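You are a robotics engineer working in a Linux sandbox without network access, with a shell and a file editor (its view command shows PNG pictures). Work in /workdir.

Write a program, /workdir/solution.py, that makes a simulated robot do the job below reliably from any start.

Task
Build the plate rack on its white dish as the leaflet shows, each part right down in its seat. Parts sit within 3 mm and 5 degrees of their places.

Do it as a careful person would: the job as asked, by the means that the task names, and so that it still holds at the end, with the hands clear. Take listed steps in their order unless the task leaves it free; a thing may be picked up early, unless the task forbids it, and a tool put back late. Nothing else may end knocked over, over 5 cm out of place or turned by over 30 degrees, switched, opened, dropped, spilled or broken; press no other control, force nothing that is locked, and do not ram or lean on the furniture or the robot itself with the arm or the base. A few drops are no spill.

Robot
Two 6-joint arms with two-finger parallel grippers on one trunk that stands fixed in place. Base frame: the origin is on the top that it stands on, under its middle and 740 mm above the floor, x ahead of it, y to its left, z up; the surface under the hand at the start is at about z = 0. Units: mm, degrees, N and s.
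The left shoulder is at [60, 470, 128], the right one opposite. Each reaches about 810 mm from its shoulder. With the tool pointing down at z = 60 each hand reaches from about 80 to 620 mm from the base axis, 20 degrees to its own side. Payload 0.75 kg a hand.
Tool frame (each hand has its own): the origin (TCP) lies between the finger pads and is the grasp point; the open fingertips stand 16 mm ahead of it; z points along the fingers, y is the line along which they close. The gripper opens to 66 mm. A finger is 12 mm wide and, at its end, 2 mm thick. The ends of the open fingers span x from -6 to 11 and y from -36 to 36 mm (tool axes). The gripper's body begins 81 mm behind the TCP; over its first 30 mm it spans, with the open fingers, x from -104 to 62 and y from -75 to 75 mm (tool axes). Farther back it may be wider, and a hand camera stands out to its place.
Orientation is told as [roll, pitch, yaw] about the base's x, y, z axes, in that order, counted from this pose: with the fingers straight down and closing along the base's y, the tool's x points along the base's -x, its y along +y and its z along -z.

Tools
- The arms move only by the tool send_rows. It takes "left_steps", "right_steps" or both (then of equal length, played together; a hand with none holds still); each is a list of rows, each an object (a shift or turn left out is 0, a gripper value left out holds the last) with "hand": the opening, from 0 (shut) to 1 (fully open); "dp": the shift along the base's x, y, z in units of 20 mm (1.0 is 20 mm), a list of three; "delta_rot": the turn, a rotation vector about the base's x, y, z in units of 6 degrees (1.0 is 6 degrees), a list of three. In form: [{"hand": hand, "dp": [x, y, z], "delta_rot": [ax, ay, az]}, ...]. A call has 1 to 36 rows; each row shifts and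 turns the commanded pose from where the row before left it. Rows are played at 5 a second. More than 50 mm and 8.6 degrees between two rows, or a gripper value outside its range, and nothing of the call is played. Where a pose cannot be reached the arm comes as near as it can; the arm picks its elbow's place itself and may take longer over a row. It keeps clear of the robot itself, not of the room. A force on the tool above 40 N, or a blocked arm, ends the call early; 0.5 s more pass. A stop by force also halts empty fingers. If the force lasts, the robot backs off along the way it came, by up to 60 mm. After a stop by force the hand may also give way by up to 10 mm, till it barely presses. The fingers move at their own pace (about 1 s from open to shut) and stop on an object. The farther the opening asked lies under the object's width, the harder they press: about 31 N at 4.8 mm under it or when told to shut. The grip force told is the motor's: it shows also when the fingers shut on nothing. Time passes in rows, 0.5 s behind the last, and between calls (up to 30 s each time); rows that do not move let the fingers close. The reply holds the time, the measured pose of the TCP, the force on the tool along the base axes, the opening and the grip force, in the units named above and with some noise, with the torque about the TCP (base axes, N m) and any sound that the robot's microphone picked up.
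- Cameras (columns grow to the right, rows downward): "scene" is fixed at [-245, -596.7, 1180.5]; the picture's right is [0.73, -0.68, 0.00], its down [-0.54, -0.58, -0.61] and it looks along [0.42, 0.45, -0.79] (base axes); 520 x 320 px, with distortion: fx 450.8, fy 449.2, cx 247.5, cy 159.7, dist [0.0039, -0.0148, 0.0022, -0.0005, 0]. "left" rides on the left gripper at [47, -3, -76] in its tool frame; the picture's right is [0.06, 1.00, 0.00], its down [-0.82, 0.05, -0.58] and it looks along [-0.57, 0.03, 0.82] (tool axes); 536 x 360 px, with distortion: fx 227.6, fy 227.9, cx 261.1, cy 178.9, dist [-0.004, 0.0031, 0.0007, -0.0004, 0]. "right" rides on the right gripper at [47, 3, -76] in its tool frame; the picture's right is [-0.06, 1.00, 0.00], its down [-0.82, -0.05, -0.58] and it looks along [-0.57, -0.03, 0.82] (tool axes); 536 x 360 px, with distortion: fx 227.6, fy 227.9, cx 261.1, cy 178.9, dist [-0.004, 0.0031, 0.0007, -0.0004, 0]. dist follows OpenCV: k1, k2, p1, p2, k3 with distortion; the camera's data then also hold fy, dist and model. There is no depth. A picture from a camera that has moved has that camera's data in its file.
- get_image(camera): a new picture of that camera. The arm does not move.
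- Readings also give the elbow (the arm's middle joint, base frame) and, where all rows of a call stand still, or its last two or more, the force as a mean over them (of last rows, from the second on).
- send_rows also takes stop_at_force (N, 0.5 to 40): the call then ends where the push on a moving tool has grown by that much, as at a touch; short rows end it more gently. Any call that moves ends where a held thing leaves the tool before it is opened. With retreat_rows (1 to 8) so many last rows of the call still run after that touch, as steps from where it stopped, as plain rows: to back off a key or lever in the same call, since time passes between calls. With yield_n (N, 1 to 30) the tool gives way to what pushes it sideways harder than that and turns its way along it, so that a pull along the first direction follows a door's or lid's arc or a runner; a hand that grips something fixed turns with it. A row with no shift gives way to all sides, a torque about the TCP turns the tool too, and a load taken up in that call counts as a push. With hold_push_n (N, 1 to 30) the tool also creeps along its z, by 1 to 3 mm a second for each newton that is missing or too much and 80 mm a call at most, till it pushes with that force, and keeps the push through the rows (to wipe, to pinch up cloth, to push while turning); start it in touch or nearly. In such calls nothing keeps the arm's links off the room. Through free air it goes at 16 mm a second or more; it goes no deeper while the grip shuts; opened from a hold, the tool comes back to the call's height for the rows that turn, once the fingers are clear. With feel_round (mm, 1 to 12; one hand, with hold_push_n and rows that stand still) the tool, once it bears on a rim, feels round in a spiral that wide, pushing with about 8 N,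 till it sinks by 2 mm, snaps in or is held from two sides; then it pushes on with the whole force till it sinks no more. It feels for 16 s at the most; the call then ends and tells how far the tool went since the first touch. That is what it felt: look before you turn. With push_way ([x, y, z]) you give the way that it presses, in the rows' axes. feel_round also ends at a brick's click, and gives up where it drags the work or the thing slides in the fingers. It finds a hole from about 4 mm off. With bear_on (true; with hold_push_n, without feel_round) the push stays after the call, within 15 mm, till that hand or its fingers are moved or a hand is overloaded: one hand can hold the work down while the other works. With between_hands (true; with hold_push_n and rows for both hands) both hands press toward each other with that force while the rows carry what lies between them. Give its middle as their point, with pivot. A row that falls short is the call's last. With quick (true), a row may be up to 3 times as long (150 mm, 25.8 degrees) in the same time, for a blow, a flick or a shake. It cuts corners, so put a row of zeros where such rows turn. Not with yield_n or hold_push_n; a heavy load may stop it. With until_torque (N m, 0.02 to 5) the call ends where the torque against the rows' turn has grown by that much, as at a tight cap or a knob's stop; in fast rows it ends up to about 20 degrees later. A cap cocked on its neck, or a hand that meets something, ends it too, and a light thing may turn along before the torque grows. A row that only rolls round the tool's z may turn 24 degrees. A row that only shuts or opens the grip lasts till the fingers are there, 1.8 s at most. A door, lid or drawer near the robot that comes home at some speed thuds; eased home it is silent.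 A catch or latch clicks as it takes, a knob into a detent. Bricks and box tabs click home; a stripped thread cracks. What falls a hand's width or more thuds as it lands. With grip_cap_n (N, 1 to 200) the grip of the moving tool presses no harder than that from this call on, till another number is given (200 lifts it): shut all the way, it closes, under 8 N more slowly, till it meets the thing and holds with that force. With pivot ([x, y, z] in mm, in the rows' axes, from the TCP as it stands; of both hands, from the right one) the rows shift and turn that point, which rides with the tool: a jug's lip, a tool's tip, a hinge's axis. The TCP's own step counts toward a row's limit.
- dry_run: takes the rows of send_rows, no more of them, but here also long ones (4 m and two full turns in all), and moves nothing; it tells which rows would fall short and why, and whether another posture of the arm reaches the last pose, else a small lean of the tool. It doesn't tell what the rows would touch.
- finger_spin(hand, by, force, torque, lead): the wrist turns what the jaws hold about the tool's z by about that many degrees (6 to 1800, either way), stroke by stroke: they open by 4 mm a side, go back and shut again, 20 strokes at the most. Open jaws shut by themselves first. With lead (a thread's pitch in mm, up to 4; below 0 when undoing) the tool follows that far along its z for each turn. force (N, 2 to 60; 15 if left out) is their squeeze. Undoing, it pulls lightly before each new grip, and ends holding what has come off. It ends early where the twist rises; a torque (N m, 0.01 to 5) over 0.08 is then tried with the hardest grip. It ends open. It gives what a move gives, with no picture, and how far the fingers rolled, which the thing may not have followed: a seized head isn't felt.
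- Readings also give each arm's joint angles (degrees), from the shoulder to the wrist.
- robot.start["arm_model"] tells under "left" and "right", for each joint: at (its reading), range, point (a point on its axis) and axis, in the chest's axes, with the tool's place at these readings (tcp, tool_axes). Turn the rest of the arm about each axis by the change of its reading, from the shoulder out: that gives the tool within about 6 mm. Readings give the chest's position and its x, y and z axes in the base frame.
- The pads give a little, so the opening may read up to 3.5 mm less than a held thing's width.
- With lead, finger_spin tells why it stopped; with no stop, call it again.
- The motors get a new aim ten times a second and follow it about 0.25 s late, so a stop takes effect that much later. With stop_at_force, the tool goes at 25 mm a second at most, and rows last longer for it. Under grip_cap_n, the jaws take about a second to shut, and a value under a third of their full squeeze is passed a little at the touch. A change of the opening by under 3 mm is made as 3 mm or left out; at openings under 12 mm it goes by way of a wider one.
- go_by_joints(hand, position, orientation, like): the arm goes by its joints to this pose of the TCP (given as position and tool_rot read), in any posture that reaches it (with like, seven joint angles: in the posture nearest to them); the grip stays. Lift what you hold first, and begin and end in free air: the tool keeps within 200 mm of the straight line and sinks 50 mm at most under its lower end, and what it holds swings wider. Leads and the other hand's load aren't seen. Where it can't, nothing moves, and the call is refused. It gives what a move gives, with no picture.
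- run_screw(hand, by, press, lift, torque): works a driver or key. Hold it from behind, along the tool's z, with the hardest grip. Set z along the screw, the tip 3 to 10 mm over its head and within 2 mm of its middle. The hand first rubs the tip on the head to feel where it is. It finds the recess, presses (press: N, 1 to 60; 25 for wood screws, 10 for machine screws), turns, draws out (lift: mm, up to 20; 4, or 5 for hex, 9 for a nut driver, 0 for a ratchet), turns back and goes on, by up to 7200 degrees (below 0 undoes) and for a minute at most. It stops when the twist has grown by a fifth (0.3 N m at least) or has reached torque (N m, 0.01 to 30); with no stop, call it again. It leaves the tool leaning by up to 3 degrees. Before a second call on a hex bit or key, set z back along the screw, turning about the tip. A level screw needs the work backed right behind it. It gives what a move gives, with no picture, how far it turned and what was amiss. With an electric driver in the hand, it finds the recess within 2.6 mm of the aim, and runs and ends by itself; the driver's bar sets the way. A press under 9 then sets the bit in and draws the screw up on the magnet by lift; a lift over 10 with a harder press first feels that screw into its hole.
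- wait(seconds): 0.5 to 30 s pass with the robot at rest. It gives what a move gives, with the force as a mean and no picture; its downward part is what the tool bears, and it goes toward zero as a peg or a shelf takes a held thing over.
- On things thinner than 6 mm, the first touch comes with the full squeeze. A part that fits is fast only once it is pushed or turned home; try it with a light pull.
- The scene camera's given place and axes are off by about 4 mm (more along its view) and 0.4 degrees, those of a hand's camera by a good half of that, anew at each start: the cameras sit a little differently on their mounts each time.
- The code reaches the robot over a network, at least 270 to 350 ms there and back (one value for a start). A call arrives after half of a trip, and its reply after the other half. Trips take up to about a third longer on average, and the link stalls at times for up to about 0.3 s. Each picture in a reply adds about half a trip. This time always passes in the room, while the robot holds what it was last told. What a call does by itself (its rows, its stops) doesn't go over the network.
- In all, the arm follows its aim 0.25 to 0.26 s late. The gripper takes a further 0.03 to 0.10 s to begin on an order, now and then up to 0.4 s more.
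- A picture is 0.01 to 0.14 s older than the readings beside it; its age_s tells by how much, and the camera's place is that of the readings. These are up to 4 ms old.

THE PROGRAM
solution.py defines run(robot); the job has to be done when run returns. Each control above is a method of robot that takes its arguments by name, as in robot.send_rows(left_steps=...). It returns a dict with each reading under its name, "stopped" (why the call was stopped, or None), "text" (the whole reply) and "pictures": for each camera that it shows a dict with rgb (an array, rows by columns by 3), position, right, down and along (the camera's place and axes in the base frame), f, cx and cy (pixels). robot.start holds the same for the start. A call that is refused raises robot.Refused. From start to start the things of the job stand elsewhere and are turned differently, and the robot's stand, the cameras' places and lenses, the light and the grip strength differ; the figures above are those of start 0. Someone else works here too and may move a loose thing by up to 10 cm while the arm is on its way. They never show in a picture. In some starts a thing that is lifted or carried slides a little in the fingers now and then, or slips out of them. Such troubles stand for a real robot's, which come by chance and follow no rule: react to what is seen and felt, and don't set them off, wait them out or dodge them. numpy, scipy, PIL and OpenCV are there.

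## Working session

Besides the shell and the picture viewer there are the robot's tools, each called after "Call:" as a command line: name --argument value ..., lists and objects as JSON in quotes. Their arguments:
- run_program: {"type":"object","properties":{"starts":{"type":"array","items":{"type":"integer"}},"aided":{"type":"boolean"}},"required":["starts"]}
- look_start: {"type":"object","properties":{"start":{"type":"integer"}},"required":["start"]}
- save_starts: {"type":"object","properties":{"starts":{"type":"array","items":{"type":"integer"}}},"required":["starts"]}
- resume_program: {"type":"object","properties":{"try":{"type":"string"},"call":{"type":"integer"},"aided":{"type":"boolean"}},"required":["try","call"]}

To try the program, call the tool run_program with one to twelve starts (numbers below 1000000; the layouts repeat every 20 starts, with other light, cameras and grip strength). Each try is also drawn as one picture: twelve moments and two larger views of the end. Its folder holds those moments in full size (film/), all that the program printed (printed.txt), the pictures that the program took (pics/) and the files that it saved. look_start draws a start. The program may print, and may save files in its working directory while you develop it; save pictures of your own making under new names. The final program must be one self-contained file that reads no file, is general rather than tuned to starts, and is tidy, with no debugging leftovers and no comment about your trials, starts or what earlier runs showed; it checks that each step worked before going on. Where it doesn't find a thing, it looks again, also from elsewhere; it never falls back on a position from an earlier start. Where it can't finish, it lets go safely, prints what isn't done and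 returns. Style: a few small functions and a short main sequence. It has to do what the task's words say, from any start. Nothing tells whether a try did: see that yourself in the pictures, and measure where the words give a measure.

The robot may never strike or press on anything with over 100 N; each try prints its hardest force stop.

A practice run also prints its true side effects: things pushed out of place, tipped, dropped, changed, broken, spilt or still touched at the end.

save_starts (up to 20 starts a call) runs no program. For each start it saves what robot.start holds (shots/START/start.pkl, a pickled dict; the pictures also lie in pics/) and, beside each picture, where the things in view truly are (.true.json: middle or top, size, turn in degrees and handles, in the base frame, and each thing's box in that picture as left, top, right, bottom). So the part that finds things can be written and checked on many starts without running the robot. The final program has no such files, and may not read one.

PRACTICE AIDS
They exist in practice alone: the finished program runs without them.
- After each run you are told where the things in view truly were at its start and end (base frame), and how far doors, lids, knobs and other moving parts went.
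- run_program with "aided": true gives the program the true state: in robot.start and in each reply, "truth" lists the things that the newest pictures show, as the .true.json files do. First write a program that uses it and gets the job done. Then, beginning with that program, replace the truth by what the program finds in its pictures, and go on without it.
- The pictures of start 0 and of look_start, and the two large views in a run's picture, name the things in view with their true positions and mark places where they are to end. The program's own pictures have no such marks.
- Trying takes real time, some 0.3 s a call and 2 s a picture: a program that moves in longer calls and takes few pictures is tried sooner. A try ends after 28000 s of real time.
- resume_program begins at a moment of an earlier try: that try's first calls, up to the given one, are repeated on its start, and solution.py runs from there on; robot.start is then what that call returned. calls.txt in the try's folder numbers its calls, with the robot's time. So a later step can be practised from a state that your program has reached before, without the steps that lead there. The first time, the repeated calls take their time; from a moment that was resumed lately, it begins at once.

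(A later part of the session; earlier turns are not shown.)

```bash
cd /workdir; cat build.py; wc -l src/*; cat src/a_geometry.py src/b_shapes.py
```

```text
import glob,sys
parts=sorted(glob.glob('/workdir/src/[a-y]*_*.py'))
s=''.join(open(p).read() for p in parts).rstrip()+'\n'
open('/workdir/prog.py','w').write(s)
if len(sys.argv)>1:
    if sys.argv[1]=='debug': s+='\n\n'+open('/workdir/src/z_debug.py').read()
    if len(sys.argv)>2: s=s.replace('RESUME = None','RESUME = %r'%('/workdir/runs/%s/snap_%04d.pkl'%(sys.argv[2],int(sys.argv[3]))))
    open('/workdir/solution.py','w').write(s)
print(len(s.splitlines()),'lines')
  101 src/a_geometry.py
  182 src/b_shapes.py
  375 src/c_vision.py
  213 src/d_arm.py
  121 src/da_seats.py
  281 src/e_scene.py
  165 src/f_moves.py
  402 src/g_skills.py
  105 src/z_debug.py
 1945 total
"""Builds the plate rack on its dish in the leaflet's order: bars, rails, hoops, pegs, cup, divider.

Every thing has an edge model that is matched in the hand cameras' pictures.  One Kalman filter holds
the poses of all things together with the errors of both arms, so each picture both places the things
and calibrates the arm that took it.  Units are mm and radians, unless a name says degrees.
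"""
from collections import namedtuple
from functools import lru_cache
from itertools import islice, product

import cv2
import numpy as np
from scipy.linalg import block_diag
from scipy.spatial.transform import Rotation

AXES = np.eye(3)
BOARD_TOP = 16.0
RANDOM = np.random.default_rng(0)


class Trouble(Exception):
    """A step did not work; the text says what was seen or felt."""


class Impasse(Exception):
    """The job cannot be finished; the text says why."""


def first(entry):
    return entry[0]


# ---------------------------------------------------------------- poses

def pose(position, rotation=AXES):
    T = np.eye(4)
    T[:3, :3], T[:3, 3] = rotation, position
    return T


def at(x=0, y=0, z=0, roll=0, pitch=0, yaw=0):
    """A pose from a position and three angles in degrees."""
    return pose((x, y, z), Rotation.from_euler("xyz", [roll, pitch, yaw], degrees=True).as_matrix())


def pointing_down(*args, **kwargs):
    """A tool pose, with the angles counted from fingers straight down."""
    return at(*args, **kwargs) @ at(pitch=180)


def framed(position, axes):
    """A pose from three axes that are only nearly square."""
    u, _, vt = np.linalg.svd(np.transpose(axes))
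    return pose(position, u @ vt)


def inv(T):
    return pose(-T[:3, :3].T @ T[:3, 3], T[:3, :3].T)


def apply(T, points):
    return points @ T[:3, :3].T + T[:3, 3]


def raised(T, height):
    return pose((0, 0, height)) @ T


def pose_of(twist):
    return pose(twist[:3], cv2.Rodrigues(np.array(twist[3:], float))[0])


def twist_of(T):
    return np.r_[T[:3, 3], Rotation.from_matrix(T[:3, :3]).as_rotvec()]


def step_between(a, b):
    """The shift and the turn, both in base axes, that lead from pose a to pose b."""
    return twist_of(pose(b[:3, 3] - a[:3, 3], b[:3, :3] @ a[:3, :3].T))


def stepped(T, step):
    return pose(T[:3, 3] + step[:3], pose_of(step)[:3, :3] @ T[:3, :3])


def adjoint(T):
    """The matrix that takes a twist from the frame T to the frame that T is given in."""
    (x, y, z), R = T[:3, 3], T[:3, :3]
    return np.block([[R, np.array([[0, -z, y], [z, 0, -x], [-y, x, 0]]) @ R], [0 * R, R]])


def spread(mm, degrees, frame=np.eye(4)):
    """The covariance of a twist with these deviations along and about the axes of a frame."""
    root = adjoint(frame) * np.r_[np.ones(3) * mm, np.ones(3) * np.radians(degrees)]
    return root @ root.T


def unit(vectors):
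    return vectors / (np.linalg.norm(vectors, axis=-1, keepdims=True) + 1e-12)


# ---------------------------------------------------------------- shapes

WOOD, TEAL, PALE_TEAL, BLUE, WHITE, GREY, MIRROR, HOLE = range(8)


def spaced(a, b, step):
    a, b = np.array(a, float), np.array(b, float)
    length = np.linalg.norm(b - a)
    count, margin = max(1, round(length / step)), min(1 / length, 0.4)
    return a + (margin + (1 - 2 * margin) * (np.arange(count) + 0.5) / count)[:, None] * (b - a)


def edge_rows(points, way, face_a, face_b, colour, radius=0, width=0):
    """Edge samples, one a row: point, direction, normals of its two faces, colour, a rod's radius and width."""
    vectors = [np.broadcast_to(v, points.shape) for v in (points, way, face_a, face_b)]
    return np.hstack(vectors + [np.tile([colour, radius, width], (len(points), 1))])


def box_edges(boxes, colour, steps=(4, 3, 4), above=-1.0):
    """The outer edges of a solid made of boxes (x0, x1, y0, y1, z0, z1)."""
    boxes = np.reshape(boxes, (-1, 3, 2)).astype(float)
    rows = []
    for box, i, side_j, side_k in product(boxes, range(3), (0, 1), (0, 1)):
        j, k = (i + 1) % 3, (i + 2) % 3
        ends = np.zeros((2, 3))
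        ends[:, i], ends[:, j], ends[:, k] = box[i], box[j, side_j], box[k, side_k]
        points, a, b = spaced(*ends, steps[i]), AXES[j] * (2 * side_j - 1), AXES[k] * (2 * side_k - 1)
        buried = np.min([box_distance(points + 0.1 * way, boxes) for way in (a + b, a - b, b - a)], axis=0) == 0
        rows.append(edge_rows(points[~buried & (points[:, 2] > above)], AXES[i], a, b, colour))
    return np.vstack(rows)


def rod_edges(path, radius, colour, width=0):
    """The two sides of a rod; with a width, each side only counts where the other one is seen too."""
    return np.vstack([edge_rows(spaced(a, b, 4), side * unit(np.subtract(b, a)), 0, 0, colour, radius, width)
                      for a, b in zip(path, path[1:]) for side in (1, -1)])


def ring_edges(centre, radius, colour, slopes=(90, 180), count=12):
    """A level circle between two faces, whose normals rise from the outward way by these degrees."""
    angles = (np.arange(count) + 0.5) * 2 * np.pi / count
    out = np.c_[np.cos(angles), np.sin(angles), 0 * angles]
    faces = [np.cos(slope) * out + np.sin(slope) * AXES[2] for slope in np.radians(slopes)]
    return edge_rows(centre + radius * out, np.cross(AXES[2], out), *faces, colour)


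def tip_edges(centre, radius, colour):
    """The outline of an upright rod's rounded end."""
    rows = ring_edges(centre, 0, colour, count=16)
    return edge_rows(rows[:, :3], rows[:, 3:6], 0, 0, colour, radius)


def box_distance(points, boxes):
    """How far each point lies from the nearest box."""
    outside = np.maximum(boxes[:, :, 0] - points[:, None], points[:, None] - boxes[:, :, 1])
    return np.linalg.norm(np.maximum(outside, 0), axis=2).min(axis=1)


def walls(x, y, thickness, z0, z1, shift=0.0):
    """Four boxes round an opening of half sizes x and y, shifted along y."""
    X, y0, y1 = x + thickness, shift - y, shift + y
    return [(-X, X, y0 - thickness, y0, z0, z1), (-X, X, y1, y1 + thickness, z0, z1),
            (-X, -x, y0, y1, z0, z1), (x, X, y0, y1, z0, z1)]


class Shape:
    """Edges to match in pictures, and boxes that hide what is behind them; the origin is under the middle."""

    def __init__(self, edges, boxes):
        self.edges = np.vstack(edges)
        self.boxes = np.reshape(boxes, (-1, 3, 2)).astype(float)
        self.size = self.boxes[:, :, 1].max(axis=0) - self.boxes[:, :, 0].min(axis=0)

    def plus(self, other, T):
        """This shape together with another at a pose that is square to its axes."""
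        edges = other.edges[::2] @ block_diag(*[T[:3, :3].T] * 4, AXES) + np.r_[T[:3, 3], np.zeros(12)]
        boxes = np.sort(T[:3, :3] @ other.boxes + T[:3, 3:])
        return Shape([self.edges, edges], np.vstack([self.boxes, boxes]))


DISH_FLOOR, BAR_FRAMES, CUP_FRAME = 6.0, (-61.0, 139.0), -133.2
BAR_NOTCH, BAR_HOLE, RAIL_NOTCH, RAIL_HOLES = 46.0, 80.0, 100.0, np.arange(-75.0, 76, 30)


def dish_shape():
    frames = [box for y in BAR_FRAMES for box in walls(96.3, 9.75, 3.74, DISH_FLOOR, 14, y)]
    frames += walls(66, 28.85, 3.74, DISH_FLOOR, 14, CUP_FRAME)
    return Shape([box_edges(frames, BLUE, (5, 1.7, 4), DISH_FLOOR + 1.5)], frames + walls(102.4, 171, 8.6, 0, 13.8))


def beam_shape(x, y, whole, notched, notch, gap, holes, radius):
    """A wooden beam: one layer of it is whole, the other has two notches, and its top has holes."""
    spans = [(-x, -notch - gap), (gap - notch, notch - gap), (notch + gap, x)]
    boxes = [(-x, x, -y, y, *whole)] + [(*span, -y, y, *notched) for span in spans]
    return Shape([box_edges(boxes, WOOD)] + [ring_edges(hole, radius, HOLE) for hole in holes], boxes)


def hoop_shape():
    """The steel of the top looks grey, while the legs mirror what is round them."""
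    bend = [(36 + 10 * np.sin(a), 0, 86 + 10 * np.cos(a)) for a in np.radians([0, 30, 60, 90])]
    edges = [rod_edges([(-x, y, z) for x, y, z in bend[::-1]] + bend, 2.9, GREY, 5.8)]
    boxes = [(-40, 40, -2.3, 2.3, 93.7, 98.3)]
    for x in (-46, 46):
        edges += [rod_edges([(x, 0, 86), (x, 0, 3)], 2.9, MIRROR), tip_edges((x, 0, 3), 2.9, MIRROR)]
        boxes.append((x - 2.3, x + 2.3, -2.3, 2.3, 0, 90))
    return Shape(edges, boxes)


def cup_shape():
    sides = walls(62.25, 25.25, 2.75, 0, 85)
    ribs = [(x - 1.75, x + 1.75, y - 2.25, y + 2.25, 0, 82.9) for x in (-4.5, 4.5) for y in (-23, 23)]
    sides.append((-62.25, 62.25, -25.25, 25.25, 0, 3.5))
    return Shape([box_edges(sides, TEAL), box_edges(ribs, TEAL, (1.5,) * 3, 82.7)], sides + ribs)


def peg_shape():
    ends = [ring_edges((0, 0, 55 + up * z), radius, PALE_TEAL, up * np.array(slopes), 20)
            for up in (-1, 1) for z, radius, slopes in ((55, 3.8, (90, 45)), (53.8, 5, (45, 0)))]
    return Shape([rod_edges([(0, 0, 1), (0, 0, 109)], 5, PALE_TEAL)] + ends, [(-3.5, 3.5, -3.5, 3.5, 0, 110)])


def block_shape(colour, *boxes, steps=(4, 3, 4)):
    return Shape([box_edges(boxes, colour, steps)], boxes)


SHAPES = {
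    "dish": dish_shape(),
    "bar": beam_shape(95, 9, (0, 25.4), (25.4, 40), BAR_NOTCH, 8.36, [(x, 0, 39.5) for x in (-80, 80)], 5.35),
    "rail": beam_shape(125, 8, (10.3, 36), (0, 10.3), RAIL_NOTCH, 9.6, [(x, 0, 35.25) for x in RAIL_HOLES], 3.45),
    "hoop": hoop_shape(),
    "peg": peg_shape(),
    "cup": cup_shape(),
    "divider": block_shape(WHITE, (-24.5, 24.5, -2, 2, 0, 100), steps=(4, 0.6, 4)),
    "hoop stand": block_shape(WOOD, *[(x - 8.2, x + 8.2, -108.4, 108.4, 0, 31) for x in (-45.8, 45.8)]),
    "peg stand": block_shape(WOOD, (-95, 95, -10, 10, 0, 31)),
    "divider stand": block_shape(WOOD, (-31, 31, -8.9, 8.9, 0, 19.8)),
}
STANDS = {"hoop stand": ("hoop", 27, [at(0, y, 4) for y in range(-90, 91, 36)]),
          "peg stand": ("peg", 27, [at(x, 0, 4) for x in range(-72, 73, 48)]),
          "divider stand": ("divider", 20, [at()])}
LIES = {"bar": [(0, 0), (90, 0), (180, 0), (0, 90)], "rail": [(0, 0), (90, 0), (180, 0), (0, 90)],
        "cup": [(0, 0), (90, 0), (180, 0), (0, 90)], "peg": [(0, 0), (90, 0)], "hoop": [(90, 0)], "divider": [(90, 0), (0, 90)]}


def resting(kind, roll=0, pitch=0):
    """The pose of a thing that rests on z = 0 with its middle over the origin, turned as one of its LIES tells."""
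    size, turn = SHAPES[kind].size, at(roll=roll, pitch=pitch)
    return raised(turn @ at(z=-size[2] / 2), abs(turn[2, :3]) @ size / 2)


def finger_hulls(opening):
    """The corners of the two fingers and their knuckles in the tool frame."""
    back = [(-27, 6.5, -54), (-27, 25, -54), (19, 19, -35)]
    finger = back + [(7.5, 0, 17), (-2.5, 0, 17), (7.5, 2, 17), (19, 4, -35)]
    knuckle = back + [(26.7, 5, -47), (26.4, 23, -45), (27, 25, -50), (24, 24.5, -57), (18, 26, -67), (18, 6, -67)]
    return [np.add(hull, (0, opening / 2, 0)) * (1, side, 1) for hull in (finger, knuckle) for side in (1, -1)]


def hand_boxes(opening):
    """Boxes that hold the fingers, the gripper's body and its camera, in the tool frame."""
    slices = [(-6, 11, 4, 11, 17), (-7, 11, 6, 5, 11), (-9, 12, 8, -1, 5), (-11, 13, 10, -8, -1),
              (-15, 16, 14, -20, -8), (-20, 19, 19, -35, -20), (-30, 28, 26, -81, -35)]
    fingers = [(x0, x1, *sorted([side * opening / 2, side * (opening / 2 + thick)]), z0, z1)
               for x0, x1, thick, z0, z1 in slices for side in (1, -1)]
    body = [(-104, 62, -75, 75, -160, -81), (-55, 55, -55, 55, -240, -160), (30, 72, -25, 25, -120, -66)]
    return np.reshape(fingers + body, (-1, 3, 2))


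def distances(points, tool, opening, held=None):
    """How near each point is to the hand at this pose and to what it holds; 30 if it is farther off."""
    nearest = np.full(len(points), 30.0)
    for T, boxes in [(tool, hand_boxes(opening))] + ([(tool @ held.T, held.shape.boxes)] if held else []):
        local = apply(inv(T), points)
        near = ((local > boxes[:, :, 0].min(axis=0) - 30) & (local < boxes[:, :, 1].max(axis=0) + 30)).all(axis=1)
        nearest[near] = np.minimum(nearest[near], box_distance(local[near], boxes))
    return nearest


def clearance(points, tool, opening, held=None):
    return distances(points, tool, opening, held).min()
```

```bash
cd /workdir; cat src/d_arm.py src/da_seats.py
```

```text
# ---------------------------------------------------------------- arms

JOINTS = [0, 1, 3, 4, 5, 6]
FULL_OPENING, EMPTY = 66.0, 0.5
PADS = at(z=10)
WALLS, JOINT_RADIUS = np.array([720, 570]), 58  # the x of the back wall and the y of the left one
HAND_CORNERS = np.array([corner for box in hand_boxes(0)[-3:] for corner in product(*box)])
BASE, OFFSET, SAG, GAIN, DRIFT, MOUNT = range(6)
ARM_DOUBT = np.array([[6, 6, 4, *np.radians([1.0, 1.0, 1.5])],
                      np.radians([2.5] * 6),
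                      np.radians([0, 0.4, 0.6, 0.8, 0.8, 0]),
                      [0.01] * 6,
                      [0.8, 0.8, 0.8, *np.radians([0.2] * 3)],
                      [2, 2, 2, *np.radians([0.3] * 3)]])
DEAD_BAND = np.radians([0.16, 0.28, 0.45, 0.13, 0.2, 0.13])
DEAD_BAND_PER_LOAD, GIVE_PER_LOAD = np.radians([[0, 0.07, 0, 0, 0, 0], [0, 0.14, 0.09, 0.8, 0, 0]])


def eased(count):
    """Fractions of a way that starts and ends gently."""
    return (1 - np.cos(np.arange(1, count + 1) * np.pi / count)) / 2


class Arm:
    """One arm: its readings, a model of where its tool truly is, and moves that allow for joint friction."""

    def __init__(self, robot, side, slot):
        start, self.robot, self.side, self.slot = robot.start, robot, side, slot
        model, chest = start["arm_model"][side], framed(start["chest position"], start["chest axes"])
        self.zero, self.limits = (np.radians(model[key])[JOINTS] for key in ("at", "range"))
        self.hinges = apply(chest, np.array(model["point"])[JOINTS])
        self.axes = unit(np.array(model["axis"])[JOINTS] @ chest[:3, :3].T)
        self.home = chest @ framed(model["tcp"], model["tool_axes"])
        self.error, self.load, self.sign = np.zeros((6, 6)), 0.0, np.sign(self.hinges[0, 1])
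        self.move, self.held, self.origin = None, None, None
        self.read(start)
        self.way, self.last_seen_from = np.zeros(6), self.chain(self.q)[0]
        self.command = self.aim(self.q)
        self.camera_place = inv(self.last_seen_from) @ self.camera_of(start["pictures"][side])
        self.white = white_of(start["pictures"][side]["rgb"])

    @staticmethod
    def camera_of(picture):
        return framed(picture["position"], [picture[axis] for axis in ("right", "down", "along")])

    def read(self, reply):
        told = pointing_down(*reply[self.side + "_position"], *reply[self.side + "_tool_rot"])
        self.q = self.invert(self.chain, told, np.radians(reply[self.side + "_joint angles"])[JOINTS])[0]
        self.opening, self.push = reply[self.side + "_opening"], reply[self.side + "_ft_force"][2]

    def chain(self, q):
        """The tool's pose at these joint angles and the twist of each joint, as a column."""
        T, axes, hinges = np.eye(4), [], []
        for axis, hinge, angle in zip(self.axes, self.hinges, q - self.zero):
            axes.append(T[:3, :3] @ axis)
            hinges.append(apply(T, hinge))
            turn = cv2.Rodrigues(axis * angle)[0]
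            T = T @ pose(hinge - turn @ hinge, turn)
        return T @ self.home, np.c_[np.cross(hinges, axes), axes].T, hinges

    def weight_torques(self, q):
        """What the links' weight and the load put on each joint, in N m."""
        T, twists, hinges = self.chain(q)
        masses = [(0.8, (hinges[1] + hinges[2]) / 2, 2), (0.8, (hinges[2] + hinges[4]) / 2, 3),
                  (0.9, apply(T, -110 * AXES[2]), 6), (self.load, T[:3, 3], 6)]
        return sum(-9.81e-3 * kg * (twists[2] + twists[3] * y - twists[4] * x) * (np.arange(6) < joints)
                   for kg, (x, y, _), joints in masses)

    def true_chain(self, q):
        """Like chain, with the arm's errors as far as they are known."""
        error, foot = self.error, pose(self.hinges[0])
        T, twists, hinges = self.chain(q + error[OFFSET] + error[SAG] * self.weight_torques(q)
                                       + error[GAIN] * (q - self.zero))
        stand = foot @ pose_of(error[BASE]) @ inv(foot)
        return stand @ T @ pose_of(error[DRIFT]), adjoint(stand) @ twists, apply(stand, np.array(hinges))

    def tool(self, q=None):
        return self.true_chain(self.q if q is None else q)[0]

    def mount(self):
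        return self.camera_place @ pose_of(self.error[MOUNT])

    def twists(self, q, size, camera=False):
        """How the tool, or its camera, moves with each number of the filter's state."""
        T, joints, _ = self.true_chain(q)
        matrix = np.zeros((6, size))
        matrix[:, self.slot] = np.hstack([adjoint(pose(self.hinges[0])), joints, joints * self.weight_torques(q),
                                          joints * (q - self.zero), adjoint(T), adjoint(T @ self.mount()) * camera])
        return matrix

    def correct(self, change):
        self.error += change.reshape(6, 6)

    @staticmethod
    def invert(chain, goal, q):
        """Joint angles near q that bring the tool to the goal, and whether they get it there."""
        weight = np.array([1, 1, 1, 200, 200, 200])
        for _ in range(25):
            T, twists = chain(q)[:2]
            miss = step_between(T, goal) * weight
            if np.linalg.norm(miss) < 0.01:
                return q, True
            slope = adjoint(pose(-T[:3, 3])) @ twists * weight[:, None]
            step = np.linalg.solve(slope.T @ slope + 4 * np.eye(6), slope.T @ miss)
            q = (q + step * min(1, 0.5 / np.abs(step).max()) + np.pi) % (2 * np.pi) - np.pi
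        return q, False

    def solve(self, goal, margin=3, seed=None):
        """The readings at which the tool truly is at the goal; None if that is out of reach or near a wall."""
        if seed is None:
            x, y, _ = apply(goal, -200 * AXES[2]) - self.hinges[1]
            seed = np.array([-np.arctan2(y, x), 0.2, 1.3, 0, 1.5, 0])
            seed[5] = np.arctan2(*(inv(goal) @ self.chain(seed)[0])[1::-1, 0])
        q, there = self.invert(self.true_chain, goal, seed)
        room = np.minimum(q - self.limits[:, 0], self.limits[:, 1] - q) - np.radians([0, 0, 22, 0, 0, 0])
        return q if there and min(np.degrees(room.min()), self.wall_room(q) / 3) > margin else None

    def reaches(self, goal, *nearby):
        """Whether the tool can get to the goal with its wrist bent the usual way, and likewise to poses near it."""
        q = self.solve(goal)
        return q is not None and q[4] > 0 and all(other is not None and abs(other - q).max() < 1.2
                                                  for other in map(self.solve, nearby))

    def wall_room(self, q):
        """How far the joints and the hand stay from the walls."""
        T, _, hinges = self.true_chain(q)
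        return (WALLS - np.vstack([hinges + JOINT_RADIUS, apply(T, HAND_CORNERS)])[:, :2]).min()

    def picture(self):
        picture = self.robot.get_image(camera=self.side)["pictures"][self.side]
        self.q = self.invert(self.chain, self.camera_of(picture) @ inv(self.camera_place), self.q)[0]
        return View(picture, self)

    def send(self, rows, **options):
        """Plays rows; tells why the robot stopped them, if it did, which puts its command where the tool is."""
        for first in range(0, len(rows), 36):
            reply = self.robot.send_rows(**{self.side + "_steps": rows[first:first + 36]}, **options)
            self.read(reply)
            if reply["stopped"]:
                self.command, self.way = self.chain(self.q)[0], np.zeros(6)
                return reply["stopped"]
        return None

    def aim(self, q):
        """The pose to command for these readings, allowing for the arm's sag and each joint's friction."""
        load = self.weight_torques(q)
        return self.chain(q - GIVE_PER_LOAD * load + self.way * (DEAD_BAND + DEAD_BAND_PER_LOAD * abs(load)))[0]

    def follow(self, path):
        """Plays joint readings, one a row; a share of what the tool misses the last by is allowed for from now on."""
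        rows = []
        for before, q in zip([self.q] + path, path):
            self.way = np.clip(self.way + np.clip((q - before) / np.radians(0.04), -0.6, 0.6), -1, 1)
            last, self.command = self.command, self.aim(q)
            step = step_between(last, self.command) / np.repeat([20, np.radians(6)], 3)
            count = int(max(np.linalg.norm(step[:3]) / 2.4, np.linalg.norm(step[3:]) / 1.4)) + 1
            rows += [{"dp": (step[:3] / count).tolist(), "delta_rot": (step[3:] / count).tolist()}] * count
        stopped = self.send(rows)
        if stopped:
            raise Trouble(f"the {self.side} arm was stopped: {stopped}")
        miss = step_between(self.chain(path[-1])[0], self.chain(self.q)[0])
        self.command = stepped(self.command, 0.6 * miss / max(1, np.linalg.norm(miss[:3]) / 5))

    def trace(self, goals):
        """Moves the tool through these poses, one a row."""
        q, path = self.q, []
        for goal in goals:
            q, there = self.invert(self.true_chain, goal, q)
            if not there:
                raise Trouble(f"the {self.side} arm cannot reach that far")
            path.append(q)
        self.follow(path)

    def slide(self, goal, speed=8.0):
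        """Moves the tool straight to the goal, at so many mm a row."""
        start = self.tool()
        step = step_between(start, goal)
        rows = int(max(np.linalg.norm(step[:3]), 200 * np.linalg.norm(step[3:])) / speed) + 5
        self.trace(stepped(start, share * step) for share in eased(rows))

    def settle(self, goal, points=np.zeros(3), within=1.0):
        """Slides again and again until these points of the tool frame are where the goal puts them."""
        for tries in range(7):
            miss = np.linalg.norm((apply(self.tool(), points) - apply(goal, points)) * (1, 1, 0.5), axis=-1).max()
            LOG('  settle', (apply(self.tool(), points) - apply(goal, points)).ravel())
            if miss < within + 0.1 * tries ** 2:
                return
            self.slide(goal)
        raise Trouble(f"the {self.side} arm stays {miss:.1f} mm off its aim")

    def sink_to(self, goal, points):
        """Like settle, but the tool doesn't go back up, since it would then swerve on its further way down."""
        for tries in range(6):
            self.slide(raised(goal, min(0, self.tool()[2, 3] - goal[2, 3] - 0.3)))
            miss = apply(self.tool(), points) - apply(goal, points)
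            LOG('  sink', miss.ravel())
            if np.linalg.norm(miss[:, :2], axis=1).max() < 0.9 + 0.15 * tries or miss[:, 2].min() < -3:
                return

    def touch_down(self, depth, step, force):
        """Goes down by this depth at the most, so many mm a row, till it meets this force."""
        rows = [{"dp": [0, 0, -step / 20]}] * round(depth / step)
        self.command = raised(self.command, -step * len(rows))
        self.send(rows, stop_at_force=force)

    def set_opening(self, opening):
        if abs(opening - self.opening) > 1:
            self.send([{"hand": opening / FULL_OPENING}] * 2)

    def close(self):
        self.send([{"hand": 0.0}] * 3)


# ---------------------------------------------------------------- seats and grips

SLENDER = ("hoop", "peg", "divider")
WEIGHTS = dict(bar=0.08, rail=0.09, hoop=0.06, peg=0.01, cup=0.08, divider=0.02)
FEET = {kind: np.array([(-x, 0, 0), (x, 0, 0)], float)
        for kind, x in dict(bar=95, rail=100, hoop=46, peg=0, cup=65, divider=24.5).items()}


@lru_cache
def turns_of(kind):
    """The turns that leave a part as it was."""
    flips = [at()] + [at(z=SHAPES[kind].size[2], roll=180)] * (kind in ("peg", "divider"))
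    return [flip @ at(yaw=yaw) for flip in flips for yaw in range(0, 360, 45 if kind == "peg" else 180)]


class Seat:
    """Where a part can be set: its x axis runs between two points of what bears it, and it sinks in so deep."""

    def __init__(self, kind, depth, *ends, offset=np.eye(4)):
        self.kind, self.depth, self.ends, self.offset = kind, depth, ends, offset
        self.part, self.setbacks = None, 0

    @classmethod
    def on(cls, fixture, kind, depth, offset):
        return cls(kind, depth, (fixture, (-1, 0, 0)), (fixture, (1, 0, 0)), offset=offset)

    def bearers(self):
        return [bearer.part if isinstance(bearer, Seat) else bearer for bearer, _ in self.ends]

    def place(self):
        a, b = (apply(bearer.T, np.array(point)) for bearer, (_, point) in zip(self.bearers(), self.ends))
        return at(*(a + b) / 2, yaw=np.degrees(np.arctan2(*(b - a)[1::-1]))) @ self.offset

    def overlook(self):
        """The height from which the camera sees this seat past a held part."""
        return self.depth + 22 if self.kind in SLENDER else 85

    def fixture(self):
        bearer = self.bearers()[0]
        return bearer.seat.fixture() if bearer.seat else bearer

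    def turn_for(self, part):
        """Of the ways round that a part can have in this seat, the nearest to the one that it has now."""
        return min(turns_of(self.kind), key=lambda turn: np.linalg.norm((self.place() @ turn - part.world())[:3, :3]))

    def miss(self, part):
        """How far a part's feet and middle are beside and above their places in this seat, at the most."""
        points = np.vstack([FEET[self.kind], part.shape.size * (0, 0, 0.5)])
        offsets = apply(part.world(), points) - apply(self.place() @ self.turn_for(part), points)
        return np.linalg.norm(offsets[:, :2], axis=1).max(), offsets[:, 2].max()

    def check(self):
        """Frees the seat and raises Trouble unless its part has been seen to sit well."""
        part, (beside, above) = self.part, self.miss(self.part)
        LOG('  check', self.kind, round(beside, 1), round(above, 1), self.part.hits, 'lean', round(np.degrees(np.arccos(min(1, abs(part.T[2, 2])))), 1))
        lean, slack = np.degrees(np.arccos(min(1, abs(part.T[2, 2])))), 0.4 * self.setbacks
        if not part.hits or max(beside, above) > 2.8 + slack or lean > (1.5 if self.kind == "hoop" else 4) + slack:
            part.unseat()
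            raise Trouble(f"the {self.kind} is {max(beside, above):.1f} mm and {lean:.1f} degrees off its seat"
                          if part.hits else f"the {self.kind} is not seen in its seat")


def rack_seats(dish):
    """All seats in the leaflet's order; like parts go from the far side of the arm that sets them."""
    bars = [Seat.on(dish, "bar", 8, at(0, y, DISH_FLOOR)) for y in BAR_FRAMES]
    rails = [Seat("rail", 24, *[(bar, (x, 0, 16)) for bar in bars]) for x in (-BAR_NOTCH, BAR_NOTCH)]
    hoops = [Seat("hoop", 20.5, *[(rail, (x, 0, 15.5)) for rail in rails]) for x in RAIL_HOLES]
    pegs = [Seat("peg", 20, *[(bar, (x + side, 0, 20)) for side in (-1, 1)])
            for bar in bars[::-1] for x in (BAR_HOLE, -BAR_HOLE)]
    cup = Seat.on(dish, "cup", 8, at(0, CUP_FRAME, DISH_FLOOR))
    divider = Seat("divider", 81.5, (cup, (0, -25, 3.5)), (cup, (0, 25, 3.5)))
    return bars + rails + hoops + pegs + [cup, divider]


Grip = namedtuple("Grip", "tool width for_fallen", defaults=[False])


def upright_grips(width, height, shifts, leans):
    return [Grip(pointing_down(x, 0, height, pitch=lean), width) for x in shifts for lean in leans]


def lying_grips(kind, lie, width, spots, leans):
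    """Grips for a fallen part that lean toward +x of its resting place, so that the hand can stand it up."""
    return [Grip(inv(lie @ resting(kind, 90)) @ at(*spot, pitch=lean) @ pointing_down(yaw=yaw), width, True)
            for spot in spots for lean in leans for yaw in (180, 0)]


def turning_grips(kind, shift, lean):
    """Grips for a block on its side or upside down; those that lean near its end can stand it on the other."""
    _, width, tall = SHAPES[kind].size
    spot = inv(resting(kind, 180)) @ at(shift, 0, tall - 11, pitch=lean)
    upside_down = [Grip(spot @ pointing_down(yaw=yaw), width, True) for yaw in (180, 0)]
    on_its_side = [lying_grips(kind, at(yaw=yaw), tall, [(shift + 5, 0, 22.5)], [lean]) for yaw in (0, 180)]
    return upside_down + (sum(on_its_side, []) if tall < FULL_OPENING else [])


def rod_grips(kind, width, spots, rounds):
    """Grips with the fingertips, from these ways round, on rods that run along the z axes of these poses."""
    tools = [spot @ at(pitch=90 + lean, yaw=way) @ at(z=-12, yaw=flip)
             for spot, lean, way, flip in product(spots, (0, 40, -40), rounds, (0, 180))]
    return [Grip(tool, width, True) for tool in tools if clearance(SHAPES[kind].edges[:, :3], tool, width + 8) > 3.5]


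TOP_AHEAD = at(yaw=90)
GRIPS = {
    "bar": upright_grips(18, 29, (0, -20, 20), (-10, -20, -30)) + upright_grips(18, 39, (0, -20, 20), [-20])
    + upright_grips(18, 29, [0], [30]) + turning_grips("bar", 64, 30) + turning_grips("bar", 0, 10),
    "rail": upright_grips(16, 24, (0, -25), (-20, -30, -40)) + upright_grips(16, 34, (0, -25), [-30])
    + upright_grips(16, 24, [0], [30]) + turning_grips("rail", 60, 30) + turning_grips("rail", 0, 10),
    "hoop": [Grip(pointing_down(0, 0, 96, roll=-25) @ at(z=-10), 5.8)]
    + rod_grips("hoop", 5.8, [at(x, 0, 96, pitch=90) for x in (0, 22)] + [at(46, 0, z) for z in (75, 48, 15)],
                range(0, 360, 30)),
    "peg": upright_grips(10, 82, [0], (-10, 0, -20)) + rod_grips("peg", 10, [at(z=90), at(z=60)], [0]),
    "cup": [Grip(pointing_down(x, y, 76), 2.75) for x in (-22, 22) for y in (-26.6, 26.6)]
    + upright_grips(56, 64, [0], (0, -35, 35)) + turning_grips("cup", 30, 30)
    + lying_grips("cup", TOP_AHEAD, 2.75, [(39, -63.6, 32), (39, 63.6, 32)], [45]),
    "divider": upright_grips(4, 91, [0], (0, -15)) + upright_grips(4, 90, (-16, 16), (-45, 45))
    + lying_grips("divider", TOP_AHEAD, 49, [(35, 0, 14), (0, 0, 14)], (35, 45, 0)),
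}
```

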